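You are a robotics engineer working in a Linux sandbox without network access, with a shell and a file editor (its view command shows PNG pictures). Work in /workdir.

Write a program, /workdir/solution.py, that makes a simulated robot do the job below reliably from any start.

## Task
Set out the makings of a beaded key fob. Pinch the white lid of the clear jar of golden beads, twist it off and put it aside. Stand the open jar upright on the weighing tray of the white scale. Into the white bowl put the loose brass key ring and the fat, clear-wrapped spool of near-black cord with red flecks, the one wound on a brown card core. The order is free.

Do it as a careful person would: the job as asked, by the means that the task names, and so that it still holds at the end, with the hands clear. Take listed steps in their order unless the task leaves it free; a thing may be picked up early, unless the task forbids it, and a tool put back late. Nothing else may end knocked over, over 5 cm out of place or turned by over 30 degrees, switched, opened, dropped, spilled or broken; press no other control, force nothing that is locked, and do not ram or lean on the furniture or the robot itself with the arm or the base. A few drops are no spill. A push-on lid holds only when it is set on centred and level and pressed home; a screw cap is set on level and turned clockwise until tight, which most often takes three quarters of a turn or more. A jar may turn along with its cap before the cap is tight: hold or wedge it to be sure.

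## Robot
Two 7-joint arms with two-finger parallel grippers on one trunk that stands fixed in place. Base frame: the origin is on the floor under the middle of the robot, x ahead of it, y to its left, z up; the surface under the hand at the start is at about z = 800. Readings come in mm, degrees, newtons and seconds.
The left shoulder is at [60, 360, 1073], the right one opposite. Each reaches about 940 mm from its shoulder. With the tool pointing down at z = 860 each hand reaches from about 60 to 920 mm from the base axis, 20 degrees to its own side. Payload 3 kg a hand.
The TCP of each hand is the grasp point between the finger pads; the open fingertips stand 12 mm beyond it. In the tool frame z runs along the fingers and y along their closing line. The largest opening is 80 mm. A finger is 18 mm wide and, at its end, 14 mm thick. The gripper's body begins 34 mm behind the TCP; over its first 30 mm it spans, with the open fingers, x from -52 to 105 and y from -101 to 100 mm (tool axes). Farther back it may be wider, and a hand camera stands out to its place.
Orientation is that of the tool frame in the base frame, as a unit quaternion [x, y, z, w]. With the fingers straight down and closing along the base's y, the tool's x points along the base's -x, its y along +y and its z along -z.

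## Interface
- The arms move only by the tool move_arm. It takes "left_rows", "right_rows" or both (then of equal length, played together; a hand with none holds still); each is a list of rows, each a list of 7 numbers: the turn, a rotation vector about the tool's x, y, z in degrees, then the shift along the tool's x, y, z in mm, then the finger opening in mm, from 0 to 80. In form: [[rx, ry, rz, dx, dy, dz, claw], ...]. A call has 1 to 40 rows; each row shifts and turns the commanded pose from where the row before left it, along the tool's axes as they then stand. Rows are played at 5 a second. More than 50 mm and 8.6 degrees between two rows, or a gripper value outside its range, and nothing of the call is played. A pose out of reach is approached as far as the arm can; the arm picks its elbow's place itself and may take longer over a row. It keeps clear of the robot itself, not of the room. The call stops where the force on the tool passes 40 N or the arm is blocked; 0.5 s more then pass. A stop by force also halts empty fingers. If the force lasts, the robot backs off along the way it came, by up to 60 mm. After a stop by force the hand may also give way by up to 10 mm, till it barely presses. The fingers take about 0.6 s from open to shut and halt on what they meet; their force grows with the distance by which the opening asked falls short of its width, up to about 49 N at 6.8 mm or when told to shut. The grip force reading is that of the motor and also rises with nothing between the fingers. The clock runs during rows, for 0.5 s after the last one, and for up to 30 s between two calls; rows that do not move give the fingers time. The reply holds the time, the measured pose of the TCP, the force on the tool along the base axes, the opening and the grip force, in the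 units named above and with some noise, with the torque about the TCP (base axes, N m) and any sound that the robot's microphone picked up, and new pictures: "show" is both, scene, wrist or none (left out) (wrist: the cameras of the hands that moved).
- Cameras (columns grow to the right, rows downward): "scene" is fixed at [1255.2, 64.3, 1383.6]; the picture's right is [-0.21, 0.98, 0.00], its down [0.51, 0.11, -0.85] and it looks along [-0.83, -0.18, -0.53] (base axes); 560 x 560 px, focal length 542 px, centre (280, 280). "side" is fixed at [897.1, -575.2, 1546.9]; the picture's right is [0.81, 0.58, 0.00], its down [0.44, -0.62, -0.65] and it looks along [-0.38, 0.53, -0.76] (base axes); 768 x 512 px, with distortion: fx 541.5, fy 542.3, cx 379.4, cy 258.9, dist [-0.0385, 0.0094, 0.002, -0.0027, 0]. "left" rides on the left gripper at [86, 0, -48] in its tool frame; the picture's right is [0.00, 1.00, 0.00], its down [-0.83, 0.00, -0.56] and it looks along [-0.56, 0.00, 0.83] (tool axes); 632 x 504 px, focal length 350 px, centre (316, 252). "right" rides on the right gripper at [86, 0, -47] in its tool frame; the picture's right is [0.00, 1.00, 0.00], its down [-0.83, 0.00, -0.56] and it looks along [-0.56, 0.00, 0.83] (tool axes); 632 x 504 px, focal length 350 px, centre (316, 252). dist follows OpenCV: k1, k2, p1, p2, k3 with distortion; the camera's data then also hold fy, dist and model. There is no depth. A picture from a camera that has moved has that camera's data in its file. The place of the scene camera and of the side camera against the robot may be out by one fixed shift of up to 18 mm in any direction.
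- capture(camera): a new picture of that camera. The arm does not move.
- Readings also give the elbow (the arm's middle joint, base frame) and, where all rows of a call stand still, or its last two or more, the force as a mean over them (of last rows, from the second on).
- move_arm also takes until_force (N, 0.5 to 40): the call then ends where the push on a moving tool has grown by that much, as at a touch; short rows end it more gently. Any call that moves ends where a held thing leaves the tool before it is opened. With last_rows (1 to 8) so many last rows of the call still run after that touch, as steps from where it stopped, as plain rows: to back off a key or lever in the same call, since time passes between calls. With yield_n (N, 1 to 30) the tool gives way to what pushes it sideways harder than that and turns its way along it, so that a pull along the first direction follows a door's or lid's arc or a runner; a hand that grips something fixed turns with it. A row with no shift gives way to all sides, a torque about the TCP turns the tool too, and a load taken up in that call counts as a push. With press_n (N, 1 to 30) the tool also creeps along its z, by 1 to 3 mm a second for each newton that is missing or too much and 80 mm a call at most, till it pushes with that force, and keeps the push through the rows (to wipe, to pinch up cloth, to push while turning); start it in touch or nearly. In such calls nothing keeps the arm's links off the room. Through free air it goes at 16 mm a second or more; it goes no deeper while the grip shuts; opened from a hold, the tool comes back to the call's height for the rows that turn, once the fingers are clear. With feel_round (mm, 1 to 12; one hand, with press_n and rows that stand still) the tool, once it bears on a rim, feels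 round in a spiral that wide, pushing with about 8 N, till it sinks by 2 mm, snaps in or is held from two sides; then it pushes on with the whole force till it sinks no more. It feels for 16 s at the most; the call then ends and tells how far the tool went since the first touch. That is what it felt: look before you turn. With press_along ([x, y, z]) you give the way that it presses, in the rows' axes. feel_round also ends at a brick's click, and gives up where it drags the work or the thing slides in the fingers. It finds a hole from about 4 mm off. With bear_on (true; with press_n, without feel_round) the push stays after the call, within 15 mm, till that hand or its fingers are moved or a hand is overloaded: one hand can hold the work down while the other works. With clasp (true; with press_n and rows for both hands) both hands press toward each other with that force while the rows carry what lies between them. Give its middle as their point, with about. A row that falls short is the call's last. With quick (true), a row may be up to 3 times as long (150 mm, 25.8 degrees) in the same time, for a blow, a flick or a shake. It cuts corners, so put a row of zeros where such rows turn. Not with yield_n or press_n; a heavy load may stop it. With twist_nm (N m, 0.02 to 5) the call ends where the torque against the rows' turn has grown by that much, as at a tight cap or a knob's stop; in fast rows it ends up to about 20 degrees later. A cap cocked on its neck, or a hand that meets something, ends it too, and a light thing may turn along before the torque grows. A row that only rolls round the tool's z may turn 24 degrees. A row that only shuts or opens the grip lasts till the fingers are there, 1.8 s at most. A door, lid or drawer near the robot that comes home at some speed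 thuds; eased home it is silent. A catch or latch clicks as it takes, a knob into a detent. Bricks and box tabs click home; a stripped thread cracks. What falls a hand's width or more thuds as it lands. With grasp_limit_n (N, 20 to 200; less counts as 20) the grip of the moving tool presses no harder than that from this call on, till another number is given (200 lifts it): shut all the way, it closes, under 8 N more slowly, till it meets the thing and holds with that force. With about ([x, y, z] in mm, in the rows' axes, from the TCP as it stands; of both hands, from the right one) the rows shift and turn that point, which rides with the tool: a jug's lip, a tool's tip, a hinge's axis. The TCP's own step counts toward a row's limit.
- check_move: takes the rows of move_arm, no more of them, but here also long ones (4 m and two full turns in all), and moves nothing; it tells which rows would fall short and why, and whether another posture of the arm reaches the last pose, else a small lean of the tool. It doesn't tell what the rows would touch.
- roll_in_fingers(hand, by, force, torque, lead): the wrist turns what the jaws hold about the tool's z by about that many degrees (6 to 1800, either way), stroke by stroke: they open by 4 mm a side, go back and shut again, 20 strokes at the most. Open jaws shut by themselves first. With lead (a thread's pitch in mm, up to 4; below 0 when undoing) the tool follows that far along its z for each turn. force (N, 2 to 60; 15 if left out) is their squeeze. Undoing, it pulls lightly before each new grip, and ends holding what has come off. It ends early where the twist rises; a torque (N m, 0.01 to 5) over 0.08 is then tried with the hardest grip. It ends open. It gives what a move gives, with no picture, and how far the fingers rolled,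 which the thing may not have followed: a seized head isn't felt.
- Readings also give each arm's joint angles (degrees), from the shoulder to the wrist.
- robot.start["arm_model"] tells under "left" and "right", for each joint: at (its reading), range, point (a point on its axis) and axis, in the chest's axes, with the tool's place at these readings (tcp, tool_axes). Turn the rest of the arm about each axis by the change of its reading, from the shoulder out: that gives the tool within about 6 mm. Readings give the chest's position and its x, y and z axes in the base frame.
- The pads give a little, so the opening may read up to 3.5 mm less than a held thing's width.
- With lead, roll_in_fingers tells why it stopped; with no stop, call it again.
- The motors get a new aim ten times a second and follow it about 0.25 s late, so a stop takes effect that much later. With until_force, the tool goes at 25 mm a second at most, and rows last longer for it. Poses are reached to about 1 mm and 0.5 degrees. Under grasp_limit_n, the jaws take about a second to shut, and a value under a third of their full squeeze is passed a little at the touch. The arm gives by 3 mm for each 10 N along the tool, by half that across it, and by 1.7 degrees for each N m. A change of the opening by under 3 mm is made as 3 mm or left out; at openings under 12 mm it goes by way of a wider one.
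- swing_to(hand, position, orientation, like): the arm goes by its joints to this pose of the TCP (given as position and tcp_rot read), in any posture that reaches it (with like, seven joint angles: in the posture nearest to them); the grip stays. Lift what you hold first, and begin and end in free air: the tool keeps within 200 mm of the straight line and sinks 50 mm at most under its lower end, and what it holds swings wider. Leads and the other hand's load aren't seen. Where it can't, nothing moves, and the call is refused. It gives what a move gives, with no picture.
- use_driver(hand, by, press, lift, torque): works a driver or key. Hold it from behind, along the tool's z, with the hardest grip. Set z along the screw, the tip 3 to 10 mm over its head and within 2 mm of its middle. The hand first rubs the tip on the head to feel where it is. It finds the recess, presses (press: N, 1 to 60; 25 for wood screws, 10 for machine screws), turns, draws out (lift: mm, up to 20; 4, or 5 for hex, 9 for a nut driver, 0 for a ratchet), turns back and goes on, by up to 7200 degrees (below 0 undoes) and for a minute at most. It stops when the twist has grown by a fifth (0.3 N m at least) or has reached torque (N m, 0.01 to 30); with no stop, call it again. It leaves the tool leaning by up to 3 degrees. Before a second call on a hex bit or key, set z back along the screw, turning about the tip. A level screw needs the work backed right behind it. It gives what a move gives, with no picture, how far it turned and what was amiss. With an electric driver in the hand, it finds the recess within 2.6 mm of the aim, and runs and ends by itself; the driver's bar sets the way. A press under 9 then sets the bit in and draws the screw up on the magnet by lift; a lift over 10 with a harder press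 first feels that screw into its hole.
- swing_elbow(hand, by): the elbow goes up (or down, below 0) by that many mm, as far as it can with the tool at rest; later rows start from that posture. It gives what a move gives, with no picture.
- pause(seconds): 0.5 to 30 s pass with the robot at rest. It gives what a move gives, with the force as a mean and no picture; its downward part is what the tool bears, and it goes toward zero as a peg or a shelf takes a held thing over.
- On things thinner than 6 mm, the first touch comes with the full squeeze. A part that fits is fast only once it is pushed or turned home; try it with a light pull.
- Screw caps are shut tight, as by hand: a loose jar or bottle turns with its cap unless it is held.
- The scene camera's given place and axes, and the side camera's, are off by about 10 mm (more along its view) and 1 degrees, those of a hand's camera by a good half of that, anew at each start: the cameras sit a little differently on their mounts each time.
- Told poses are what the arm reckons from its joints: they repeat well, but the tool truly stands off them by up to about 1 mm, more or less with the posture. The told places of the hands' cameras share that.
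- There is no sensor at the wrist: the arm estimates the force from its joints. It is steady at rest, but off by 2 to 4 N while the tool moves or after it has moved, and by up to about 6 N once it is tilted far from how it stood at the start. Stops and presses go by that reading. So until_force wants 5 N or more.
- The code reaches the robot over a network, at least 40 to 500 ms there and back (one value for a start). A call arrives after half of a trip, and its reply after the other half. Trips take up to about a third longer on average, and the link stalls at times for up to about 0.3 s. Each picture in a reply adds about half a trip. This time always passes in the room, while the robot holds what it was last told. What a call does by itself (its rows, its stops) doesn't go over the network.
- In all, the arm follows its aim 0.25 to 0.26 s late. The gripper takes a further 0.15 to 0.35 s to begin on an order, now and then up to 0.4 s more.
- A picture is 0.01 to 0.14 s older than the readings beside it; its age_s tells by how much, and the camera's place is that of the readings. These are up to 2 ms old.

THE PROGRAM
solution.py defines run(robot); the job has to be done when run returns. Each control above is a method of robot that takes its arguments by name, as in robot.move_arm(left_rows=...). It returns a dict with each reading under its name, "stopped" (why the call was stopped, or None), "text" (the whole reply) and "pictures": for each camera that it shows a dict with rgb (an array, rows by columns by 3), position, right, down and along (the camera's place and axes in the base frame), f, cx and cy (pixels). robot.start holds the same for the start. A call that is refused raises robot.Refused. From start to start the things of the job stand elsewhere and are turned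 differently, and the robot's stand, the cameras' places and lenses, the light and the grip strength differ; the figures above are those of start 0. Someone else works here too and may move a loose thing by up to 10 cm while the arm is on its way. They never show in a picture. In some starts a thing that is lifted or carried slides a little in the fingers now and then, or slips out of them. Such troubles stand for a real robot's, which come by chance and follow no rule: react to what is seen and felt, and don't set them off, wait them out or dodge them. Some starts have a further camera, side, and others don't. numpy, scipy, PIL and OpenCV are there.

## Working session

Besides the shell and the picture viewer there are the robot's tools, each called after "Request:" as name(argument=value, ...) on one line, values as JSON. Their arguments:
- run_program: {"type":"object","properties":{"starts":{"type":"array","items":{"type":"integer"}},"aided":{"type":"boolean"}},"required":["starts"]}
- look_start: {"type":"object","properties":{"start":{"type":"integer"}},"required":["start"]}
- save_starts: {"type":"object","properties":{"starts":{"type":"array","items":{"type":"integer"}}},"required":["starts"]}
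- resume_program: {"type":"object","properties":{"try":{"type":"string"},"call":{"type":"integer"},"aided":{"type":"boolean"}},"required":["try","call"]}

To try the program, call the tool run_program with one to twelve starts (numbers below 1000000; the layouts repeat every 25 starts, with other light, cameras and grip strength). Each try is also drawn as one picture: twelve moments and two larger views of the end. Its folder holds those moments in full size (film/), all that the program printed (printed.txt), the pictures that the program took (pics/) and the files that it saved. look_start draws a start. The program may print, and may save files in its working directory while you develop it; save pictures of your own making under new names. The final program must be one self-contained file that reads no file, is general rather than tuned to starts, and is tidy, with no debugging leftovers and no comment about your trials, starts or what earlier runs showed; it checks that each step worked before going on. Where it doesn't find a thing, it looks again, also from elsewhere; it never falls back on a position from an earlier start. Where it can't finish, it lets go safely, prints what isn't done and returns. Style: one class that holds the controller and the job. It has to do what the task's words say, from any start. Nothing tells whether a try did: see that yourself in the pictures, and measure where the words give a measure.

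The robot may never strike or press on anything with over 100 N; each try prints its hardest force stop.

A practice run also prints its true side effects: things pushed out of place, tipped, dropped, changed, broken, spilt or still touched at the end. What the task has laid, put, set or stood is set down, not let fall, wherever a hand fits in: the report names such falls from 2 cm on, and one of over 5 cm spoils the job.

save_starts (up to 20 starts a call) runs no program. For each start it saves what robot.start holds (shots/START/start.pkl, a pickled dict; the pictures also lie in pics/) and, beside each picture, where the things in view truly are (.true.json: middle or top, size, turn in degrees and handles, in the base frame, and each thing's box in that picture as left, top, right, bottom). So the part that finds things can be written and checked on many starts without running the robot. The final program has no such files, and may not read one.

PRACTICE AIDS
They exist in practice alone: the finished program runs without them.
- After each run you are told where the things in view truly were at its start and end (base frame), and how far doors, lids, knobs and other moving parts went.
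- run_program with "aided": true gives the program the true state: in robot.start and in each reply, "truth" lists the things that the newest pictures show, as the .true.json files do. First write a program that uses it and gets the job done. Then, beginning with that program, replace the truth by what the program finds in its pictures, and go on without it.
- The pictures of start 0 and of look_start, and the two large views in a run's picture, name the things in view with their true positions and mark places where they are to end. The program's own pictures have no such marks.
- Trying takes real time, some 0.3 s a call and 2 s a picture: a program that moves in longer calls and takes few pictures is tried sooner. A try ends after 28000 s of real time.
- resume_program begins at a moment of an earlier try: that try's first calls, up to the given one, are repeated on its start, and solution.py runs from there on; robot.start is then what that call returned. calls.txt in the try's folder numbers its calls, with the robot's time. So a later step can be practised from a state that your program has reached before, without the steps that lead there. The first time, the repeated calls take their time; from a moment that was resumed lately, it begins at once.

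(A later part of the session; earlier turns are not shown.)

```bash
cd /workdir; cat dev/core.py
```

```text
"""Set out the makings of a beaded key fob, guided by the two hand cameras.

Lengths are in mm, angles in degrees, places in the robot's base frame.
"""
from types import SimpleNamespace

import cv2
import numpy as np
from scipy.spatial.transform import Rotation

LEFT, RIGHT = 'left', 'right'
SHOULDER = {LEFT: np.array([60.0, 360.0]), RIGHT: np.array([60.0, -360.0])}
REACH = 780.0                           # from the shoulder, with the fingers pointing down
FINGERTIP = 12.0                        # beyond the TCP
HOVER = 60.0                            # of the TCP over what a close look measures

BENCH = 800.0
AREA = (420.0, 880.0, -620.0, 500.0)    # the bench within reach: x from, x to, y from, y to
PAN = BENCH + 18
BOWL_RIM, BOWL_FLOOR = BENCH + 46, BENCH + 7
LID_TOP, NECK_BAND = 96.0, 77.0         # over the jar's base
LID_GRIP, BODY_GRIP = 92.5, 66.0
LID_HEIGHT = 15.0
SPOOL_RADIUS, SPOOL_LENGTH = 18.0, 68.0
SPOOL_AIM = 8.0                         # from the middle of a lying spool's slanted outline toward the camera
WIDTH = {'closed jar': 49.5, 'lid': 49.5, 'open jar': 58.5, 'ring': 24.0, 'spool': 36.5}

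CARRY = BOWL_RIM + 12                   # underside of a load on its way
TRANSIT = BENCH + 130                   # an empty hand passes over the jar
OVERVIEW = BENCH + 330
PARK = {LEFT: (440.0, 460.0), RIGHT: (440.0, -480.0)}
LOOKOUTS = {LEFT: ((520, 230), (520, 30), (520, -150), (650, 230), (520, 400)),
            RIGHT: ((520, -230), (520, -20), (520, -430), (650, -230), (650, -30), (430, -130))}
WIDE, CLOSE = 2.0, 1.0                  # grid steps of a look over the bench and of a look at one place
ATTEMPTS = 6


class KeyFobJob:
    """Controller for the two arms, finders for the things, and the steps of the job."""

    def __init__(self, robot):
        self.robot = robot
        self.now = robot.start
        self.claw = {LEFT: 80.0, RIGHT: 80.0}
        self.load = {LEFT: None, RIGHT: None}
        self.offset = {}
        self.tint = {}
        self.views = {}
        self.seen = {}
        self.mistakes = []
        self.bench = None
        self.twists_left = 0
        self.lid_laid = self.ring_laid = False

    # ------------------------------------------------------------------ arms

    def pose(self, hand):
        return np.array(self.now[hand + '_position'], float), Rotation.from_quat(self.now[hand + '_tcp_rot'])

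    @staticmethod
    def down(yaw):
        return Rotation.from_euler('z', yaw, degrees=True) * Rotation.from_quat([0, 1, 0, 0])

    def facing(self, hand, xy, yaw):
        """Fingers down, leaning outward only as far as the reach demands."""
        out = xy - SHOULDER[hand]
        far = np.linalg.norm(out)
        lean = np.radians(np.clip((far - REACH) / 4, 0, 25))
        return Rotation.from_rotvec(np.array([out[1], -out[0], 0]) / far * lean) * self.down(yaw)

    def play(self, hand, rows, **options):
        """Play rows and tell whether they were cut short. Losing a load is an error."""
        for first in range(0, len(rows), 40):
            part = [[*map(float, row), self.claw[hand]] for row in rows[first:first + 40]]
            self.now = self.robot.move_arm(**{hand + '_rows': part}, **options)
            self.views.clear()
            load = self.load[hand]
            if load and self.now[hand + '_opening'] < WIDTH[load.name] - 8:
                self.load[hand] = None
                self.seen[load.name].xy = self.pose(hand)[0][:2]
                raise RuntimeError(f'the {load.name} slipped out of the fingers')
            if self.now['stopped']:
                return True
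        return False

    def rows_through(self, hand, stops):
        """Rows along straight lines through stops of (position, orientation, mm per row)."""
        position, facing = self.pose(hand)
        rows = []
        for goal, turned, step in stops:
            shift, spin = np.subtract(goal, position), (facing.inv() * turned).as_rotvec()
            swing = 6 if self.load[hand] else 8
            count = int(max(np.linalg.norm(shift) / step, np.degrees(np.linalg.norm(spin)) / swing)) + 1
            for i in range(count):
                axes = facing * Rotation.from_rotvec(spin * i / count)
                rows.append([*np.degrees(spin / count), *axes.inv().apply(shift / count)])
            position, facing = goal, turned
        return rows

    def move(self, hand, goal, facing, via=(), step=45):
        """Go to a pose, by way of other poses if given, and make sure of having arrived."""
        step = min(step, 25) if self.load[hand] else step
        for _ in range(3):
            position, turned = self.pose(hand)
            if np.linalg.norm(position - goal) < 3 and (turned.inv() * facing).magnitude() < 0.03:
                return
            if self.play(hand, self.rows_through(hand, [(*stop, step) for stop in (*via, (goal, facing))])):
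                raise RuntimeError(f'the {hand} hand was stopped on its way')
            via = ()
        if np.linalg.norm(self.pose(hand)[0] - goal) > 6:
            raise RuntimeError(f'the {hand} hand does not reach {np.round(goal)}')

    def rise(self, hand, z):
        position, facing = self.pose(hand)
        self.move(hand, [*position[:2], max(z, position[2])], facing)

    def travel(self, hand, xy, z, yaw):
        """Go to a place over the bench: up, across and down. A load stays as low as it can."""
        position, turned = self.pose(hand)
        facing = self.facing(hand, xy, yaw)
        via = []
        if np.linalg.norm(position[:2] - xy) > 25:
            level = min(z, position[2]) if self.load[hand] else TRANSIT
            if position[2] < level - 3:
                via.append(([*position[:2], level], turned))
            if z < level - 3:
                via.append(([*xy, level], facing))
        self.move(hand, [*xy, z], facing, via)

    def park(self, hand):
        self.claw[hand] = 80.0
        self.travel(hand, np.array(PARK[hand]), OVERVIEW, 0)

    def lower(self, hand, xy, level, facing, beyond=0.0):
        """Lower the hand to a level, or a little beyond it, ending at a touch. Give the height reached."""
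        self.move(hand, [*xy, self.pose(hand)[0][2]], facing)
        for _ in range(2):
            slow_from = min(self.pose(hand)[0][2], level + 8)
            stops = [([*xy, slow_from], facing, 5), ([*xy, level - beyond], facing, 1.2 if beyond else 4)]
            touched = self.play(hand, self.rows_through(hand, stops), until_force=6)
            if not touched or self.pose(hand)[0][2] < level + 4:
                break
        return self.pose(hand)[0][2]

    def fingers(self, hand, opening):
        self.claw[hand] = float(np.clip(opening, 0, 80))
        self.play(hand, [[0] * 6] * 2)

    def grip(self, hand, name):
        """Shut the fingers and check by the width that they hold the thing."""
        self.fingers(hand, 0)
        width = self.now[hand + '_opening']
        if abs(width - WIDTH[name]) > 4:
            raise RuntimeError(f'the fingers closed to {width:.0f} mm, which is not the {name}')
        position, facing = self.pose(hand)
        self.load[hand] = SimpleNamespace(name=name, origin=position, facing=facing)

    def release(self, hand, opening):
        self.load[hand] = None
        self.fingers(hand, opening)

    def stand(self, hand, xy, level, yaw):
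        """Set the load down at the expected level, let go of it and draw the hand up."""
        name = self.load[hand].name
        reached = self.lower(hand, xy, level, self.facing(hand, xy, yaw), beyond=10)
        if not level - 7 < reached < level + 14:
            raise RuntimeError(f'the {name} came to rest {reached - level:.0f} mm off the expected level')
        self.release(hand, WIDTH[name] + 22)
        self.seen[name].xy = xy
        self.rise(hand, reached + HOVER)

    def clear_hands(self):
        """Put whatever is held back where it came from, then clear the hands."""
        for hand in (LEFT, RIGHT):
            for _ in range(2):
                try:
                    load = self.load[hand]
                    if load:
                        over = max(self.pose(hand)[0][2], load.origin[2] + HOVER)
                        self.rise(hand, over)
                        self.move(hand, [*load.origin[:2], over], load.facing)
                        self.lower(hand, load.origin[:2], load.origin[2], load.facing, beyond=10)
                        self.seen[load.name].xy = load.origin[:2]
                    self.release(hand, self.now[hand + '_opening'] + 20)
                    self.rise(hand, TRANSIT + 30)
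                    self.park(hand)
                    break
                except (RuntimeError, self.robot.Refused) as trouble:
                    print(f'While clearing the {hand} hand: {trouble}.')

    # -------------------------------------------------------------- pictures

    def look(self, hand):
        """A picture from the hand's camera; a new one if anything has moved since the last."""
        if hand not in self.views:
            picture = self.robot.capture(camera=hand)['pictures'][hand]
            self.views[hand] = self.study(hand, picture, self.pose(hand)[1])
        return self.views[hand]

    def study(self, hand, picture, facing):
        """Turn a picture into maps of blueness and redness against the bench, and of lightness."""
        log = np.log(cv2.GaussianBlur(picture['rgb'].astype(np.float32), (0, 0), 0.7) + 4)
        maps = np.dstack([log[..., 2] - log[..., :2].mean(2), log[..., 0] - log[..., 1], log.mean(2)])
        eye = np.asarray(picture['position'], float) + facing.apply([*self.offset.get(hand, (0, 0)), 0])
        view = SimpleNamespace(picture=picture, maps=maps, eye=eye, last_row=int(picture['cy'] + 0.286 * picture['f']))
        plan = self.plan(view, BENCH, AREA, 4.0)
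        colours = np.stack([plan.blue[plan.seen], plan.red[plan.seen]], 1)
        tint = self.tint.get(hand)
        if tint is None:
            middle = plan.seen & (np.abs(plan.xy[..., 0] - 665) < 95)
            tint = np.array([np.percentile(plan.blue[middle], 35), np.median(plan.red[middle])])
        for _ in range(4):
            near = np.abs(colours - tint).max(1) < 0.07
            if near.sum() > 300:
                tint = np.median(colours[near], 0)
        self.tint.setdefault(hand, tint)
        maps[..., :2] -= tint
        return view

    @staticmethod
    def project(view, points):
        picture, ray = view.picture, np.asarray(points, float) - view.eye
        depth = np.maximum(ray @ picture['along'], 1e-3)
        pixels = [picture['cx'] + picture['f'] * (ray @ picture['right']) / depth,
                  picture['cy'] + picture['f'] * (ray @ picture['down']) / depth]
        return np.clip(np.stack(pixels, -1), -2000, 2000).astype(np.float32)

    def sample(self, view, points):
        """The maps' values at a grid of points. The rows that show the fingers count as unseen."""
        u, v = np.moveaxis(self.project(view, points), -1, 0).copy()
        blue, red, light = np.moveaxis(cv2.remap(view.maps, u, v, cv2.INTER_LINEAR, None, cv2.BORDER_REPLICATE), -1, 0)
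        seen = (u >= 0) & (u <= view.maps.shape[1] - 1) & (v >= 0) & (v <= view.last_row)
        return SimpleNamespace(blue=blue, red=red, light=light, seen=seen, xy=points[..., :2])

    def plan(self, view, z, box, step, pad=0):
        """The picture as it falls on a level plane."""
        x, y = np.mgrid[box[0] - pad:box[1] + pad:step, box[2] - pad:box[3] + pad:step]
        return self.sample(view, np.dstack([x, y, np.full(x.shape, float(z))]))

    def rings(self, view, xy, z, radii):
        """The picture as it falls on level circles round a point."""
        spokes = np.outer(radii, np.exp(2j * np.pi * np.arange(48) / 48))
        return self.sample(view, np.dstack([xy[0] + spokes.real, xy[1] + spokes.imag, np.full(spokes.shape, float(z))]))

    def column(self, view, xy, low, high, radius):
        """The pixels that an upright cylinder covers."""
        rim = radius * np.exp(2j * np.pi * np.arange(24) / 24)
        points = [(xy[0] + p.real, xy[1] + p.imag, z) for p in rim for z in (low, high)]
        mask = np.zeros(view.maps.shape[:2], np.uint8)
        cv2.fillConvexPoly(mask, cv2.convexHull(np.round(self.project(view, points)).astype(np.int32)), 1)
        mask[view.last_row:] = 0
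        return mask > 0

    @staticmethod
    def around(xy, half):
        return xy[0] - half, xy[0] + half, xy[1] - half, xy[1] + half

    @staticmethod
    def share(flags, where):
        return float(flags[where].mean()) if where.any() else 0.0

    @staticmethod
    def contrast(layer):
        return cv2.morphologyEx(layer.copy(), cv2.MORPH_GRADIENT, np.ones((3, 3)))

    @staticmethod
    def foreign(plan):
        """How far the colour is from the bench's; over 1 is something else."""
        return np.hypot(plan.blue / 0.10, plan.red / 0.06)

    @staticmethod
    def peaks(score, margin, spacing, least):
        """The highest local maxima of a score map, away from its margin."""
        top = (score >= cv2.dilate(score, np.ones((spacing | 1, spacing | 1)))) & (score > least)
        cells = np.argwhere(top[margin:-margin, margin:-margin]) + margin
        return sorted(map(tuple, cells), key=lambda cell: -score[cell])[:40]

    def circles(self, view, z, smallest, largest, box, step, least):
        """Centres of level circles at height z, clearest first, found by edges that face one point."""
        margin = int(largest / step) + 3
        plan = self.plan(view, z, box, step, margin * step)
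        edges = 0
        for layer, weight in ((plan.blue, 1.5), (plan.red, 1.5), (plan.light, 1.0)):
            layer = cv2.GaussianBlur(layer * weight, (0, 0), 1.0)
            edges = edges + (cv2.Sobel(layer, -1, 0, 1) + 1j * cv2.Sobel(layer, -1, 1, 0)) ** 2 / 64
        size = np.abs(edges) + 1e-9
        edges = edges / (size + 0.04 * np.sqrt(size)) * plan.seen
        i, j = np.mgrid[-margin:margin + 1, -margin:margin + 1]
        score = np.zeros(edges.shape, np.float32)
        for radius in np.arange(smallest, largest + 0.1, step):
            band = np.exp(-0.5 * ((np.hypot(i, j) - radius / step) / 0.6) ** 2)
            kernel = band / band.sum() * np.exp(2j * np.arctan2(j, i))
            fit = sum(cv2.filter2D(np.float32(part(edges)), -1, np.float32(part(kernel))) for part in (np.real, np.imag))
            score = np.maximum(score, fit)
        for i, j in self.peaks(score, margin, int(0.6 * smallest / step), least):
            weight = np.maximum(score[i - 1:i + 2, j - 1:j + 2] - 0.8 * score[i, j], 0)
            yield np.tensordot(weight, plan.xy[i - 1:i + 2, j - 1:j + 2]) / weight.sum()

    # --------------------------------------------------------------- finders
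    # Each yields likely sightings, best first: the place xy, the height z to hover over and a yaw for the hand.

    def white_disc(self, view, xy, z):
        face = self.rings(view, xy, z, [5, 11, 17])
< truncated lines 305-464 >
...  self.travel(hand, thought.xy, thought.z + HOVER, (thought.yaw if yaw is None else yaw) + aside)
            thing = self.spot(hand, name, thought.xy)
            if not thing:
                self.mistakes.append((name, thought.xy))
                self.search(hand, name)
            elif np.linalg.norm(thing.xy - thought.xy) < 14:
                return thing
        raise RuntimeError(f'the place of the {name} could not be confirmed')

    def calibrate(self, hand, name):
        """Find how the camera sits on its mount by looking at one thing with the wrist turned both ways."""
        if hand in self.offset:
            return
        places, axes = zip(*[(self.sight(hand, name, yaw).xy, self.pose(hand)[1].as_matrix()[:2, :2]) for yaw in (40, -40)])
        self.offset[hand] = np.linalg.solve(axes[0] - axes[1], places[1] - places[0])
        place = self.seen[name].xy = places[1] + axes[1] @ self.offset[hand]
        if np.linalg.norm(self.offset[hand]) > 18 or np.linalg.norm(self.sight(hand, name).xy - place) > 4:
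            del self.offset[hand]
            raise RuntimeError(f'the looks at the {name} do not agree')

    def map_bench(self):
        """Note how much bare bench there is round every point on the right hand's side."""
        self.travel(RIGHT, np.array(LOOKOUTS[RIGHT][0], float), OVERVIEW, 0)
        self.bench = self.plan(self.look(RIGHT), BENCH, AREA, 3.0)
        steps = self.contrast(cv2.medianBlur(self.bench.light.copy(), 3))
        bare = (cv2.blur(self.foreign(self.bench), (2, 2)) < 1.1) & (steps < 0.2) & self.bench.seen
        self.bench.room = 3.0 * cv2.distanceTransform(np.uint8(bare), cv2.DIST_L2, 5)

    def distance_from(self, xy):
        return np.linalg.norm(self.bench.xy - xy, axis=-1)

    def room_at(self, xy):
        return self.bench.room.flat[np.argmin(self.distance_from(xy))]

    def free_place(self, cost):
        """The place of least cost among those with room for a hand, within the right arm's reach."""
        cost = cost - np.minimum(self.bench.room, 80) + 5 * np.maximum(self.distance_from(SHOULDER[RIGHT]) - REACH + 40, 0)
        cost = np.where(self.bench.room > 40, cost, np.inf)
        if not np.isfinite(cost.min()):
            raise RuntimeError('no free place was found on the bench')
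        return self.bench.xy[np.unravel_index(np.argmin(cost), cost.shape)]

    # --------------------------------------------------------------- the lid

    def lid_is_aside(self):
        return self.lid_laid and bool(self.search(RIGHT, 'lid'))

    def put_lid_aside(self):
        self.map_bench()
        lid_is_off = self.search(RIGHT, 'closed jar', 'open jar') == 'open jar'
        for name in ('spool', 'bowl'):
            self.spot(RIGHT, name)
        if lid_is_off:
            lid = self.sight(RIGHT, 'lid')
            self.lower(RIGHT, lid.xy, BENCH + FINGERTIP + 1.5, self.facing(RIGHT, lid.xy, lid.yaw))
            self.grip(RIGHT, 'lid')
            self.rise(RIGHT, CARRY + FINGERTIP)
        else:
            self.calibrate(RIGHT, 'closed jar')
            if not self.twists_left:
                self.loosen_lid()
            self.unscrew_lid()
        self.carry_lid(self.place_for_lid())
        self.lid_laid = True

    def carry_lid(self, place):
        """Over the jar where the way leads by it, and low elsewhere."""
        position, facing = self.pose(RIGHT)
        low, high = CARRY + FINGERTIP, BENCH + LID_TOP + 22
        by_jar = [xy for xy in np.linspace(position[:2], place, 40) if np.linalg.norm(xy - self.seen['open jar'].xy) < 95]
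        via = [([*by_jar[i], z], facing) for i, z in ((0, high), (-1, high), (-1, low)) if by_jar]
        self.move(RIGHT, [*place, low], self.down(0), via)
        self.stand(RIGHT, place, BENCH + FINGERTIP + 0.5, 0)

    def place_for_jar(self):
        """Where both hands reach it."""
        from_left = self.distance_from(SHOULDER[LEFT])
        return self.free_place(0.05 * from_left + np.maximum(from_left - REACH + 40, 0)
                               + np.maximum(self.bench.xy[..., 1] + 60, 0))

    def place_for_lid(self):
        """Near the jar, but out of the way of the hands and of what they will carry."""
        jar = self.distance_from(self.seen['open jar'].xy)
        cost = 0.1 * jar + 2 * np.maximum(150 - jar, 0)
        for name, gap in (('bowl', 165), ('spool', 120)):
            if name in self.seen:
                cost += 2 * np.maximum(gap - self.distance_from(self.seen[name].xy), 0)
        if 'bowl' in self.seen and 'spool' in self.seen:
            way = np.linspace(self.seen['spool'].xy, self.seen['bowl'].xy, 12)
            cost += 0.5 * np.maximum(100 - np.min([self.distance_from(xy) for xy in way], 0), 0)
        return self.free_place(cost)

    def pinch_lid(self, yaw):
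        self.claw[RIGHT] = 80.0
        xy = self.sight(RIGHT, 'closed jar').xy
        if self.lower(RIGHT, xy, BENCH + LID_GRIP, self.down(yaw)) > BENCH + LID_GRIP + 4:
            raise RuntimeError('a finger came down on the lid')
        self.grip(RIGHT, 'closed jar')
        return xy

    def loosen_lid(self):
        """Offer the jar to the left hand, break the lid loose, and stand the jar where both hands reach."""
        place = self.place_for_jar()
        self.pinch_lid(0)
        self.rise(RIGHT, CARRY + LID_GRIP + 3)
        tilt = Rotation.from_euler('x', 40, degrees=True)
        side = tilt * Rotation.from_matrix([[0, 1, 0], [0, 0, -1], [-1, 0, 0]])
        body, way = np.array([*place, BENCH + 120]), side.apply([0, 0, 1])
        self.move(RIGHT, body + tilt.apply([0, 0, 67]), tilt * self.down(30))
        self.move(LEFT, body - 70 * way, side, [(body - 110 * way + [0, 0, 30], side)])
        try:
            self.move(LEFT, body - way, side, step=10)
            self.grip(LEFT, 'open jar')
            if self.play(RIGHT, [[0, 0, -6, 0, 0, -0.06]] * 20):
                raise RuntimeError('the lid did not turn')
            self.twists_left = 2
        finally:
            self.release(LEFT, 80)
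            self.move(LEFT, body - 110 * way, side)
            self.park(LEFT)
        self.move(RIGHT, [*place, BENCH + LID_GRIP + 30], self.down(0), [([*place, CARRY + LID_GRIP], self.down(40))])
        self.stand(RIGHT, place, BENCH + LID_GRIP + 1, 0)

    def unscrew_lid(self):
        """Turn the loosened lid off while pressing, so that the bench holds the jar still."""
        xy = self.pinch_lid(-110)
        self.twists_left -= 1
        self.play(RIGHT, [[0] * 6] * 8 + [[0, 0, -8.4, 0, 0, 0]] * 30, press_n=25)
        facing = self.load[RIGHT].facing = self.pose(RIGHT)[1]
        self.move(RIGHT, [*xy, BENCH + LID_GRIP + 45], facing)
        if not self.spot(RIGHT, 'open jar', xy, 8):
            if self.lower(RIGHT, xy + [6, 0], BENCH + LID_GRIP + 4, facing) < BENCH + LID_GRIP + 6:
                raise RuntimeError('the lid has not come off')
            self.rise(RIGHT, BENCH + LID_GRIP + 45)
            self.seen['open jar'] = SimpleNamespace(xy=xy, z=BENCH + NECK_BAND, yaw=-20.0)
        self.load[RIGHT].name = 'lid'
        self.seen['lid'] = SimpleNamespace(xy=xy, z=BENCH + LID_HEIGHT, yaw=0.0)

    # --------------------------------------------------------------- the jar

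    def jar_is_on_scale(self):
        self.park(RIGHT)
        self.search(LEFT, 'scale')
        jar = self.spot(LEFT, 'open jar', self.seen['scale'].xy, 50)
        return bool(jar) and np.linalg.norm(jar.xy - self.seen['scale'].xy) < 35

    def stand_jar_on_scale(self):
        self.spot(LEFT, 'bowl')
        if 'open jar' in self.seen and np.linalg.norm(self.seen['open jar'].xy - SHOULDER[LEFT]) > REACH:
            self.park(LEFT)
            self.map_bench()
            self.carry_jar(RIGHT, self.place_for_jar(), BENCH)
            self.park(RIGHT)
        self.carry_jar(LEFT, self.seen['scale'].xy, PAN)

    def carry_jar(self, hand, place, surface):
        self.claw[hand] = 80.0
        self.calibrate(hand, 'open jar')
        jar = self.sight(hand, 'open jar')
        level = jar.z - NECK_BAND + BODY_GRIP
        if self.lower(hand, jar.xy, level, self.down(jar.yaw)) > level + 4:
            raise RuntimeError('a finger came down on the jar')
        self.grip(hand, 'open jar')
        self.rise(hand, CARRY + BODY_GRIP)
        *via, goal = [([*xy, CARRY + BODY_GRIP], self.facing(hand, xy, 0)) for xy in self.way_past_bowl(jar.xy, place)]
        self.move(hand, *goal, via)
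        self.stand(hand, place, surface + BODY_GRIP, 0)

    def way_past_bowl(self, start, goal):
        """Points up to the goal that do not lead over the bowl. They pass it on the side of the bench's middle."""
        bowl = self.seen['bowl'].xy if 'bowl' in self.seen else np.full(2, np.inf)
        if np.linalg.norm(np.linspace(start, goal, 40) - bowl, axis=1).min() > 90:
            return [goal]
        aside, onward = 95 * np.sign(goal[0] - 28 - bowl[0]), 50 * np.sign(goal[1] - start[1])
        return [bowl + [aside, -onward], bowl + [aside, onward], goal]

    # ---------------------------------------------------- the ring and spool

    def bowl_contents(self):
        """Whether the bowl shows the gold of the ring, and whether it is full of the spool's edges."""
        self.park(LEFT)
        self.claw[RIGHT] = 80.0
        xy = self.sight(RIGHT, 'bowl', 0).xy
        view = self.look(RIGHT)
        floor = self.rings(view, xy, BOWL_FLOOR + 3, np.arange(2, 30, 1.5))
        inside = self.plan(view, BOWL_RIM - 16, self.around(xy, 44), 1.0)
        edges = self.contrast(inside.light) > 0.15
        return (self.share(floor.blue < -0.1, floor.seen) > 0.015,
                self.share(edges, inside.seen & (np.linalg.norm(inside.xy - xy, axis=-1) < 44)) > 0.3)

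    def ring_is_in_bowl(self):
        ring, spool = self.bowl_contents()
        self.ring_laid = self.ring_laid if spool else ring
        return self.ring_laid

    def put_ring_in_bowl(self):
        self.search(RIGHT, 'ring')
        self.claw[RIGHT] = 48.0
        ring = self.sight(RIGHT, 'ring')
        facing = self.facing(RIGHT, ring.xy, ring.yaw)
        if self.lower(RIGHT, ring.xy, BENCH + FINGERTIP, facing, beyond=7) > BENCH + FINGERTIP + 2.5:
            raise RuntimeError('the hand met something beside the ring')
        self.play(RIGHT, [[0, 0, 0, 0, 0, -0.8]])
        self.grip(RIGHT, 'ring')
        self.bring_to_bowl(CARRY + FINGERTIP)
        self.lay_in_bowl(BOWL_RIM + FINGERTIP + 6, BOWL_FLOOR + FINGERTIP + 8, 0)
        self.ring_laid = True

    def spool_is_in_bowl(self):
        return self.bowl_contents()[1]

    def put_spool_in_bowl(self):
        self.search(RIGHT, 'spool')
        self.claw[RIGHT] = 80.0
        spool = self.sight(RIGHT, 'spool')
        if spool.upright:
            return self.tip_spool(spool.xy)
        level = BENCH + SPOOL_RADIUS + 2
        reached = self.lower(RIGHT, spool.xy, level, self.facing(RIGHT, spool.xy, spool.yaw))
        if reached > level + 9:
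            raise RuntimeError('the hand met something beside the spool')
        self.grip(RIGHT, 'spool')
        carry = CARRY + reached - BENCH
        self.bring_to_bowl(carry)
        position, facing = self.pose(RIGHT)
        if self.lower(RIGHT, position[:2], reached + 14, facing) > reached + 18:
            self.load[RIGHT].origin, self.load[RIGHT].facing = self.pose(RIGHT)
            raise RuntimeError('the spool has slid and hangs from the fingers')
        self.lay_in_bowl(carry, BOWL_RIM - 9 + reached - level, 12)

    def tip_spool(self, xy):
        """Lay a standing spool down toward free bench: take it with the hand leaning one way, and lean the other."""
        self.map_bench()
        ways = {yaw: self.down(yaw).apply([1, 0, 0])[:2] for yaw in range(-90, 121, 30)}
        yaw = max(ways, key=lambda yaw: min(self.room_at(xy + far * ways[yaw]) for far in (60, 110, 160)))
        before, after = (self.down(yaw) * Rotation.from_euler('y', lean, degrees=True) for lean in (35, -30))
        spool, level = self.sight(RIGHT, 'spool', yaw), BENCH + SPOOL_LENGTH - 6
        self.lower(RIGHT, spool.xy, level, before)
        self.grip(RIGHT, 'spool')
        self.rise(RIGHT, level + 8)
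        spool.xy = spool.xy + 50 * ways[yaw]
        self.lower(RIGHT, spool.xy, level - 20, after, beyond=10)
        self.release(RIGHT, 80)
        self.rise(RIGHT, level + HOVER)

    def bring_to_bowl(self, carry):
        """Carry the load to just short of the bowl."""
        self.rise(RIGHT, carry)
        bowl = self.seen['bowl']
        way = self.pose(RIGHT)[0][:2] - bowl.xy
        if np.linalg.norm(way) > 120:
            self.travel(RIGHT, bowl.xy + 120 * way / np.linalg.norm(way), carry, bowl.yaw)

    def lay_in_bowl(self, carry, level, beyond):
        """Pass the load over the rim, see that the bowl is still there, and lay the load on its bottom."""
        bowl = self.seen['bowl']
        facing = self.facing(RIGHT, bowl.xy, bowl.yaw)
        self.rise(RIGHT, carry)
        self.move(RIGHT, [*bowl.xy, carry], facing, step=15)
        if not self.spot(RIGHT, 'bowl', bowl.xy, 12):
            raise RuntimeError('the bowl is no longer in its place')
        reached = self.lower(RIGHT, bowl.xy, level, facing, beyond)
        if reached > level + 22:
            self.rise(RIGHT, reached + 50)
            raise RuntimeError('the load does not go down into the bowl')
        self.release(RIGHT, self.now[RIGHT + '_opening'] + 9)
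        self.rise(RIGHT, BOWL_RIM + HOVER)

    # --------------------------------------------------------------- the job

    def achieve(self, is_done, action):
        """Check, act and check again, clearing the hands after any trouble."""
        for attempt in range(ATTEMPTS + 1):
            self.mistakes.clear()
            try:
                if is_done():
                    return True
                if attempt < ATTEMPTS:
                    action()
            except (RuntimeError, self.robot.Refused) as trouble:
                print(f'Trouble: {trouble}.')
                self.clear_hands()
        return False

    def run(self):
        steps = {'the lid twisted off and put aside': (self.lid_is_aside, self.put_lid_aside),
                 'the open jar on the scale': (self.jar_is_on_scale, self.stand_jar_on_scale),
                 'the key ring in the bowl': (self.ring_is_in_bowl, self.put_ring_in_bowl),
                 'the spool in the bowl': (self.spool_is_in_bowl, self.put_spool_in_bowl)}
        self.clear_hands()
        done = []
        for goal, step in steps.items():
            if self.achieve(*step):
                done.append(goal)
            elif 'open jar' not in self.seen or not self.on_scale(self.seen['open jar'].xy):
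                break
        still_done = [goal for goal in done if self.achieve(*steps[goal])]
        self.clear_hands()
        for goal in steps:
            print('Done:' if goal in still_done else 'Not done:', goal)


def run(robot):
    KeyFobJob(robot).run()
```

```bash
cd /workdir; ls runs | tail -30; cat runs/017_start60/printed.txt; tail -80 runs/017_start60/log.txt | cut -c1-260
```

```text
015_start63
015_start64
015_start65
015_start66
015_start67
015_start68
016_start57
016_start58
016_start60
016_start61
016_start62
016_start68
016_start69
016_start70
016_start71
016_start72
016_start73
016_start74
017_start60
017_start62
017_start73
017_start75
017_start76
017_start77
017_start78
017_start79
017_start80
017_start81
017_start82
017_start83
Trouble: the hand met something beside the ring.
Trouble: the hand met something beside the ring.
Trouble: the hand met something beside the ring.
Trouble: the hand met something beside the ring.
Trouble: the hand met something beside the ring.
Trouble: the hand met something beside the ring.
Done: the lid twisted off and put aside
Done: the open jar on the scale
Not done: the key ring in the bowl
Done: the spool in the bowl
#129 273.5 r achieve.put_ring_in_bowl.lower 14 [771.0, 94.6, 822.4] [-15, 3, 135] F [-0.8, 0.2, -1.6] o 48.0 0.1 stopped in row 3 (right hand): the force on the tool changed by as much as was asked; the 
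PRINT Trouble: the hand met something beside the ring.
#130 274.6 l clear_hands.release.fingers 2 [440.8, 460.7, 1131.4] [0, 0, 0] F [0.9, 1.3, -0.7] o 80.0 0.0 
#131 276.1 r clear_hands.release.fingers 2 [772.0, 94.0, 825.1] [-16, 3, 135] F [0.8, 1.1, 2.4] o 67.6 0.1 
#132 277.7 r clear_hands.rise.move 3 [771.4, 94.4, 957.6] [-16, 3, 135] F [-1.9, -1.1, -1.5] o 68.0 0.0 
#133 282.0 r park.travel.move 17 [440.7, -480.2, 1131.8] [0, 0, 0] F [1.8, -0.1, -1.0] o 80.0 0.1 
#134 285.9 r sight.travel.move 16 [623.1, 122.9, 906.2] [0, 0, 0] F [-0.2, -0.5, 0.1] o 80.0 0.1 
#135 look r
      spot ['right', 'bowl'] -> {'xy': [627.84, 130.06], 'z': 846.0, 'yaw': 0.0} 
      bowl_contents [] -> (False, False) 
#136 288.6 r search.travel.move 7 [649.4, -30.9, 1129.7] [0, 0, 0] F [-1.2, -1.4, 0.5] o 80.0 0.0 
#137 look r
      spot ['right', 'ring'] -> {'xy': [776.0, 88.0], 'z': 802.0, 'yaw': 135.0} 
#138 294.4 r sight.travel.move 19 [776.2, 87.6, 862.2] [-16, 4, 134] F [-1.2, 0.1, -1.2] o 48.0 0.1 
#139 look r
      spot ['right', 'ring'] -> {'xy': [771.0, 94.0], 'z': 802.0, 'yaw': 135.0} 
#140 295.7 r put_ring_in_bowl.lower.move 1 [771.8, 93.9, 862.1] [-15, 3, 134] F [0.0, -0.7, 0.3] o 48.0 0.2 
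#141 298.7 r achieve.put_ring_in_bowl.lower 22 [770.5, 94.1, 822.7] [-15, 3, 135] F [-2.1, 0.0, -0.1] o 48.0 0.2 stopped in row 11 (right hand): the force on the tool changed by as much as was asked; the
#142 300.1 r achieve.put_ring_in_bowl.lower 14 [770.6, 94.1, 822.9] [-16, 3, 135] F [-2.0, -0.5, -1.5] o 48.0 0.0 stopped in row 3 (right hand): the force on the tool changed by as much as was asked; the 
PRINT Trouble: the hand met something beside the ring.
#143 301.2 l clear_hands.release.fingers 2 [440.8, 460.7, 1131.4] [0, 0, 0] F [0.5, 0.4, -0.1] o 80.0 0.1 
#144 302.6 r clear_hands.release.fingers 2 [771.1, 95.1, 825.6] [-16, 3, 135] F [1.8, 1.7, 1.0] o 67.7 0.1 
#145 303.9 r clear_hands.rise.move 3 [771.3, 94.0, 956.7] [-16, 3, 135] F [0.7, 1.3, -2.2] o 68.0 0.1 
#146 304.8 r clear_hands.rise.move 1 [771.6, 95.5, 960.1] [-16, 3, 135] F [0.0, 0.7, -2.3] o 68.0 0.0 
#147 308.9 r park.travel.move 17 [439.0, -480.1, 1129.1] [0, 0, 0] F [0.3, 0.0, -2.8] o 80.0 0.1 
#148 312.8 r sight.travel.move 16 [627.9, 128.6, 903.2] [0, 0, 0] F [-0.2, -1.0, -1.7] o 80.0 0.1 
#149 313.7 r sight.travel.move 1 [628.1, 130.0, 905.3] [0, 0, 0] F [-2.5, -0.5, -1.0] o 80.0 0.1 
#150 look r
      spot ['right', 'bowl'] -> {'xy': [624.9, 121.05], 'z': 846.0, 'yaw': 0.0} 
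      bowl_contents [] -> (False, False) 
#151 315.0 r sight.travel.move 1 [624.4, 121.3, 906.5] [0, -1, 0] F [0.5, -0.3, -1.4] o 80.0 0.2 
#152 look r
      spot ['right', 'bowl'] -> {'xy': [624.76, 120.01], 'z': 846.0, 'yaw': 0.0} 
      bowl_contents [] -> (False, False) 
#153 318.4 r search.travel.move 11 [651.9, -228.8, 1131.2] [0, 0, 0] F [-0.4, 0.5, -0.5] o 80.0 0.1 
#154 look r
      spot ['right', 'spool'] -> {'xy': [774.12, -241.39], 'z': 868.0, 'yaw': 10.0, 'upright': False, 'merit': 1.95} 
#155 320.9 r sight.travel.move 6 [773.1, -242.3, 927.5] [0, 0, 10] F [-1.7, -0.4, -0.5] o 80.0 0.1 
#156 look r
      spot ['right', 'spool'] -> {'xy': [776.24, -236.78], 'z': 868.0, 'yaw': 10.0, 'upright': False, 'merit': 1.78} 
#157 322.5 r put_spool_in_bowl.lower.move 1 [776.9, -236.9, 927.3] [0, 0, 10] F [0.0, -0.7, -0.4] o 80.0 0.0 
#158 327.8 r achieve.put_spool_in_bowl.lower 23 [776.1, -237.9, 818.9] [0, 0, 10] F [-1.4, 0.5, -2.5] o 80.0 0.1 
#159 330.0 r put_spool_in_bowl.grip.fingers 2 [776.1, -237.8, 819.0] [0, 0, 10] F [-1.4, 0.3, -2.5] o 36.1 47.3 
#160 331.3 r bring_to_bowl.rise.move 3 [776.7, -236.8, 877.8] [0, 0, 10] F [-1.4, -0.8, -2.1] o 36.0 47.6 
#161 334.2 r bring_to_bowl.travel.move 11 [671.3, 9.4, 875.7] [0, 0, 0] F [-1.2, 0.7, -0.8] o 36.0 47.4 
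#162 336.9 r achieve.put_spool_in_bowl.lower 10 [671.7, 9.2, 833.3] [0, 0, 0] F [1.0, -0.3, -1.1] o 36.0 47.4 
#163 338.1 r lay_in_bowl.rise.move 2 [670.9, 9.4, 876.0] [0, 0, 0] F [-1.4, -0.3, -1.5] o 36.0 47.2 
#164 340.4 r put_spool_in_bowl.lay_in_bowl.move 8 [625.1, 120.1, 877.2] [0, 0, 0] F [-1.3, -0.4, -2.4] o 36.0 47.4 
#165 look r
      spot ['right', 'bowl'] -> {'xy': [628.88, 127.01], 'z': 846.0, 'yaw': 0.0} 
#166 346.3 r put_spool_in_bowl.lay_in_bowl.lower 24 [625.8, 120.3, 829.3] [0, 0, 0] F [-0.9, -1.3, -0.2] o 36.0 46.9 stopped in row 24 (right hand): the force on the tool changed by as much as was asked; the
#167 347.6 r lay_in_bowl.release.fingers 2 [625.8, 120.3, 829.5] [0, 0, 0] F [-1.2, -0.6, -0.5] o 45.0 0.0 
#168 348.7 r lay_in_bowl.rise.move 2 [625.0, 119.7, 906.4] [0, 0, 0] F [-2.0, -1.9, -1.6] o 45.0 0.1 
#169 350.1 r sight.travel.move 1 [628.2, 127.1, 904.9] [0, 0, 0] F [-1.2, -0.7, -1.2] o 80.0 0.0 
#170 look r
      spot ['right', 'bowl'] -> {'xy': [624.88, 119.96], 'z': 846.0, 'yaw': 0.0} 
      bowl_contents [] -> (True, True) 
#171 353.4 r search.travel.move 11 [520.6, -229.6, 1130.0] [0, 0, 0] F [-0.5, -0.6, -1.4] o 80.0 0.0 
#172 look r
      spot ['right', 'lid'] -> {'xy': [671.86, -313.77], 'z': 815.0, 'yaw': 0.0} 
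#173 355.9 r park.travel.move 6 [438.8, -480.6, 1132.7] [0, 0, 0] F [-0.8, -0.4, 0.0] o 80.0 0.0 
#174 356.8 r park.travel.move 1 [440.3, -479.2, 1130.3] [0, 0, 0] F [-1.2, -0.5, -1.9] o 80.0 0.1 
#175 359.7 l search.travel.move 7 [649.2, 230.5, 1130.4] [0, 0, 0] F [1.1, 0.9, -0.4] o 80.0 0.2 
#176 look l
      spot ['left', 'scale'] -> {'xy': [721.5, 290.5], 'z': 818.0, 'yaw': 0.0} 
      spot ['left', 'open jar'] -> {'xy': [726.63, 294.52], 'z': 895.0, 'yaw': -20.0} 
#177 362.3 l park.travel.move 7 [439.6, 461.0, 1128.5] [0, 0, 0] F [0.7, -0.6, 0.8] o 80.0 0.1 
#178 366.3 r sight.travel.move 16 [624.5, 119.9, 905.5] [0, 0, 0] F [0.0, -0.5, -2.2] o 80.0 0.1 
#179 look r
      spot ['right', 'bowl'] -> {'xy': [627.88, 129.01], 'z': 846.0, 'yaw': 0.0} 
      bowl_contents [] -> (True, True) 
#180 368.5 l clear_hands.release.fingers 2 [440.8, 459.4, 1128.5] [0, 0, 0] F [0.5, 0.4, 0.5] o 80.0 0.0 
#181 369.6 r clear_hands.release.fingers 2 [625.1, 119.9, 905.5] [0, 0, 0] F [0.3, -0.5, -1.4] o 80.0 0.0 
#182 370.7 r clear_hands.rise.move 2 [625.4, 119.5, 960.4] [0, 0, 0] F [-0.4, -0.1, -2.6] o 80.0 0.2 
#183 374.5 r park.travel.move 15 [441.4, -481.3, 1127.4] [1, 0, 0] F [-0.2, 0.5, -0.6] o 80.0 0.0 
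#184 375.4 r park.travel.move 1 [440.8, -479.9, 1130.1] [0, 0, 0] F [-0.2, -0.7, -0.9] o 80.0 0.0 
PRINT Done: the lid twisted off and put aside
PRINT Done: the open jar on the scale
PRINT Not done: the key ring in the bowl
PRINT Done: the spool in the bowl
```

```bash
cd /workdir; sed -n 300,470p dev/core.py
```

```text
    # Each yields likely sightings, best first: the place xy, the height z to hover over and a yaw for the hand.

    def white_disc(self, view, xy, z):
        face = self.rings(view, xy, z, [5, 11, 17])
        white = self.share((face.blue > 0.03) & (np.abs(face.red + 0.04) < 0.1), face.seen)
        return white > 0.55 and np.std(face.blue[face.seen]) < 0.06

    def yaw_clear_of(self, xy, name, within):
        """The yaw that keeps the hand's long side square to the way to a near neighbour."""
        way = self.seen[name].xy - xy if name in self.seen else np.array([within, 0])
        return float(np.clip(np.degrees(np.arctan2(way[1], way[0])), -100, 135)) if np.linalg.norm(way) < within else 0.0

    def on_scale(self, xy):
        return 'scale' in self.seen and np.linalg.norm(xy - self.seen['scale'].xy) < 75

    def find_closed_jar(self, view, box, step):
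        top = BENCH + LID_TOP
        for xy in self.circles(view, top, 22, 27, box, step, 0.4 if step == CLOSE else 0.5):
            body = self.column(view, xy, BENCH + 4, BENCH + 58, 25) & ~self.column(view, xy, top - 21, top, 27)
            if self.white_disc(view, xy, top) and (step == CLOSE or self.share(view.maps[..., 0] < -0.1, body) > 0.1):
                yield SimpleNamespace(xy=xy, z=top, yaw=0.0)

    def find_lid(self, view, box, step):
        top = BENCH + LID_HEIGHT
        for xy in self.circles(view, top, 22, 27, box, step, 0.55):
            beyond = self.rings(view, xy, top, [36])
            if self.white_disc(view, xy, top) and self.share(self.foreign(beyond) < 1.2, beyond.seen) > 0.4:
                yield SimpleNamespace(xy=xy, z=top, yaw=self.yaw_clear_of(xy, 'open jar', 150))

    def find_open_jar(self, view, box, step):
        for base in (PAN, BENCH):
            z = base + NECK_BAND
            for xy in self.circles(view, z, 21, 28, box, step, 0.45):
                band, inside = self.rings(view, xy, z, [22.5, 24, 25.5]), self.rings(view, xy, z, [6, 12, 17])
                if (self.on_scale(xy) == (base == PAN) and (base == PAN or not self.white_disc(view, xy, z))
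                        and self.share(band.blue.max(0) > 0.06, band.seen[1]) > 0.38
                        and self.share(inside.blue < -0.12, inside.seen) < 0.88
                        and self.share(view.maps[..., 0] < -0.12, self.column(view, xy, base + 4, base + 58, 25)) > 0.15):
                    yield SimpleNamespace(xy=xy, z=z, yaw=-20.0)

    def find_bowl(self, view, box, step):
        for xy in self.circles(view, BOWL_RIM, 50, 58, box, step, 0.16 if step == CLOSE else 0.45):
            wall = self.rings(view, xy, BOWL_RIM, [42, 48])
            if self.share((wall.blue > 0.06) & (wall.red < -0.02), wall.seen) > 0.35:
                yield SimpleNamespace(xy=xy, z=BOWL_RIM, yaw=self.yaw_clear_of(xy, 'open jar', 155))

    def find_ring(self, view, box, step):
        z, margin = BENCH + 2, int(20 / step)
        plan = self.plan(view, z, box, step, margin * step)
        r = np.hypot(*np.mgrid[-margin:margin + 1, -margin:margin + 1]) * step
        wire, rest = np.abs(r - 11) < 2, (r < 6) | ((r > 16) & (r < 20))
        score = cv2.filter2D(np.clip(-plan.blue, -0.3, 0.5) * plan.seen, -1, wire / wire.sum() - rest / rest.sum())
        for cell in self.peaks(score, margin, margin, 0.04):
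            xy = plan.xy[cell]
            metal, hole, beyond = (self.rings(view, xy, z, radii) for radii in ([9.5, 11, 12.5], [2, 5], [18]))
            blue, red = np.median(hole.blue), np.median(hole.red)
            plain = (np.abs(beyond.blue - blue) < 0.08) & (np.abs(beyond.red - red) < 0.06)
            empty = np.std(hole.light) < 0.15 and np.median(hole.light) > np.median(beyond.light) - 0.3
            gold = blue - np.median(metal.blue.min(0))
            if (abs(blue) < 0.12 and abs(red) < 0.06 and metal.seen.mean() > 0.9 and plain.mean() > 0.6
                    and gold > (0.06 if empty else 0.35)):
                yield SimpleNamespace(xy=xy, z=z, yaw=self.yaw_clear_of(xy, 'bowl', 170))

    def find_spool(self, view, box, step):
        """The fat spool of near-black cord on a brown core. Less is asked of one near where it was last."""
        def near_last(spool):
            return 'spool' in self.seen and np.linalg.norm(spool.xy - self.seen['spool'].xy) < 110

        yield from filter(near_last, self.standing_spools(view, box, step))
        lying = sorted(self.lying_spools(view, box, step), key=lambda spool: -spool.merit)
        yield from (spool for spool in lying if spool.merit > (1.2 if near_last(spool) else 1.65))

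    def standing_spools(self, view, box, step):
        """Brown rings round a dark hole."""
        top = BENCH + SPOOL_LENGTH
        for xy in self.circles(view, top, 11, 17, box, step, 0.35):
            hole, core, beyond = (self.rings(view, xy, top, radii) for radii in ([3, 6, 8], [11.5, 13, 14.5], [28]))
            red = np.median(hole.red)
            if (core.seen.all() and np.median(hole.light) < np.median(beyond.light) - 0.5 and red < 0.035
                    and np.mean(core.red.max(0) > max(red + 0.04, 0.05)) > 0.6):
                yield SimpleNamespace(xy=xy, z=top, yaw=0.0, upright=True)

    def lying_spools(self, view, box, step):
        """Bars of the spool's size, rated by their cord, their core and the bare bench round them."""
        margin = int(76 / step)
        plan = self.plan(view, BENCH + SPOOL_RADIUS, box, step, margin * step)
        odd = np.clip(self.foreign(plan) - 0.5, 0, 1)
        bare = np.float32((odd < 0.2) & plan.seen)
        lit, weight = (cv2.GaussianBlur(layer, (0, 0), 30 / step) for layer in (plan.light * bare, bare))
        dark = plan.light < lit / (weight + 1e-6) - 0.55
        cord = dark & (plan.blue > -0.05) & (plan.blue < 0.22) & (plan.red > -0.04)
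        core = (plan.blue < 0.03) & (plan.blue > -0.25) & (plan.red > 0.06)
        body = np.float32(np.maximum(odd, dark) * plan.seen)
        clear = cv2.erode(np.uint8(body < 0.4), np.ones((int(10 / step),) * 2)) * plan.seen
        x, y = np.mgrid[-margin:margin + 1, -margin:margin + 1] * step

        def bar(yaw, length, width):
            turned = (x + 1j * y) * np.exp(-1j * np.radians(yaw))
            return (np.abs(turned.real) <= length / 2) & (np.abs(turned.imag) <= width / 2)

        yaws = np.arange(-90, 90, 5 * step)
        fits = []
        for yaw in yaws:
            inside, border = bar(yaw, 66, 32), bar(yaw, 106, 62) & ~bar(yaw, 90, 44)
            fits.append(cv2.filter2D(body, -1, inside / inside.sum() - 0.6 * border / border.sum()))
        score = np.max(fits, 0)
        for i, j in self.peaks(score, margin, int(30 / step), 0.45):
            yaw = float(yaws[np.argmax([fit[i, j] for fit in fits])])
            cut, whole = np.s_[i - margin:i + margin + 1, j - margin:j + margin + 1], bar(yaw, 84, 32)
            cord_share, core_share = cord[cut][bar(yaw, 60, 28)].mean(), core[cut][whole].mean()
            room = clear[cut][np.abs(np.hypot(x, y) - 63) < 13].mean()
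            merit = score[i, j] + 0.7 * room + min(cord_share, 0.3) + 2 * min(core_share, 0.08)
            if cord_share > 0.15 and plan.seen[cut][whole].mean() > 0.8:
                middle = plan.xy[i, j] + self.down(yaw).apply([SPOOL_AIM, 0, 0])[:2]
                yield SimpleNamespace(xy=middle, z=BENCH + SPOOL_LENGTH, yaw=yaw, upright=False, merit=merit)

    def find_scale(self, view, box, step):
        """The middle of the weighing tray, which lies toward the end away from the display."""
        plan = self.plan(view, PAN, box, 3.0)
        white = np.uint8((plan.blue > 0.1) & (plan.red < 0.02) & plan.seen)
        white = cv2.morphologyEx(white, cv2.MORPH_CLOSE, np.ones((3, 3)))
        white = cv2.morphologyEx(white, cv2.MORPH_OPEN, cv2.getStructuringElement(cv2.MORPH_ELLIPSE, (15, 15)))
        for contour in cv2.findContours(white, cv2.RETR_EXTERNAL, cv2.CHAIN_APPROX_NONE)[0]:
            corners = cv2.boxPoints(cv2.minAreaRect(contour))[:, ::-1] * 3.0 + plan.xy[0, 0]
            short, long = sorted((corners[1] - corners[0], corners[2] - corners[1]), key=np.linalg.norm)
            width, length = np.linalg.norm(short), np.linalg.norm(long)
            if 150 < width < 190 and 195 < length < 240 and 9 * cv2.contourArea(contour) > 0.65 * width * length:
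                middle, axis = corners.mean(0), long / length
                ends = [np.median(self.rings(view, middle + way * 84 * axis, PAN, [3, 7]).red) for way in (1, -1)]
                away = np.sign(ends[0] - ends[1]) if abs(ends[0] - ends[1]) > 0.03 else 0
                yield SimpleNamespace(xy=middle + 18 * away * axis, z=PAN, yaw=0.0)

    # ------------------------------------------------------------- searching

    def spot(self, hand, name, near=None, within=30):
        """Look for a thing from where the hand is: all over the bench, or closely near a place."""
        finder = getattr(self, 'find_' + name.replace(' ', '_'))
        box, step = (AREA, WIDE) if near is None else (self.around(near, within), CLOSE)
        for thing in finder(self.look(hand), box, step):
            if sum(other == name and np.linalg.norm(thing.xy - xy) < 20 for other, xy in self.mistakes) < 2:
                self.seen[name] = thing
                return thing
        return None

    def search(self, hand, *names):
        """Look from one lookout after another until one of the things is found, and give its name."""
        lookouts = np.array(LOOKOUTS[hand], float)
        if names[0] in self.seen:
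            lookouts = sorted(lookouts, key=lambda xy: np.linalg.norm(xy + [100, 0] - self.seen[names[0]].xy))
        for xy in lookouts:
            self.travel(hand, xy, OVERVIEW, 0)
            for name in names:
                if self.spot(hand, name):
                    return name
        raise RuntimeError(f'the {names[0]} is not to be seen')

    def sight(self, hand, name, yaw=None):
        """Hover over a thing until a close look confirms its place. If it does not, search and look from another side."""
        if name not in self.seen:
            self.search(hand, name)
        for _ in range(7):
            thought = self.seen[name]
            aside = (0, 20, -20)[len(self.mistakes) % 3]
            self.travel(hand, thought.xy, thought.z + HOVER, (thought.yaw if yaw is None else yaw) + aside)
            thing = self.spot(hand, name, thought.xy)
            if not thing:
                self.mistakes.append((name, thought.xy))
                self.search(hand, name)
            elif np.linalg.norm(thing.xy - thought.xy) < 14:
                return thing
        raise RuntimeError(f'the place of the {name} could not be confirmed')
```

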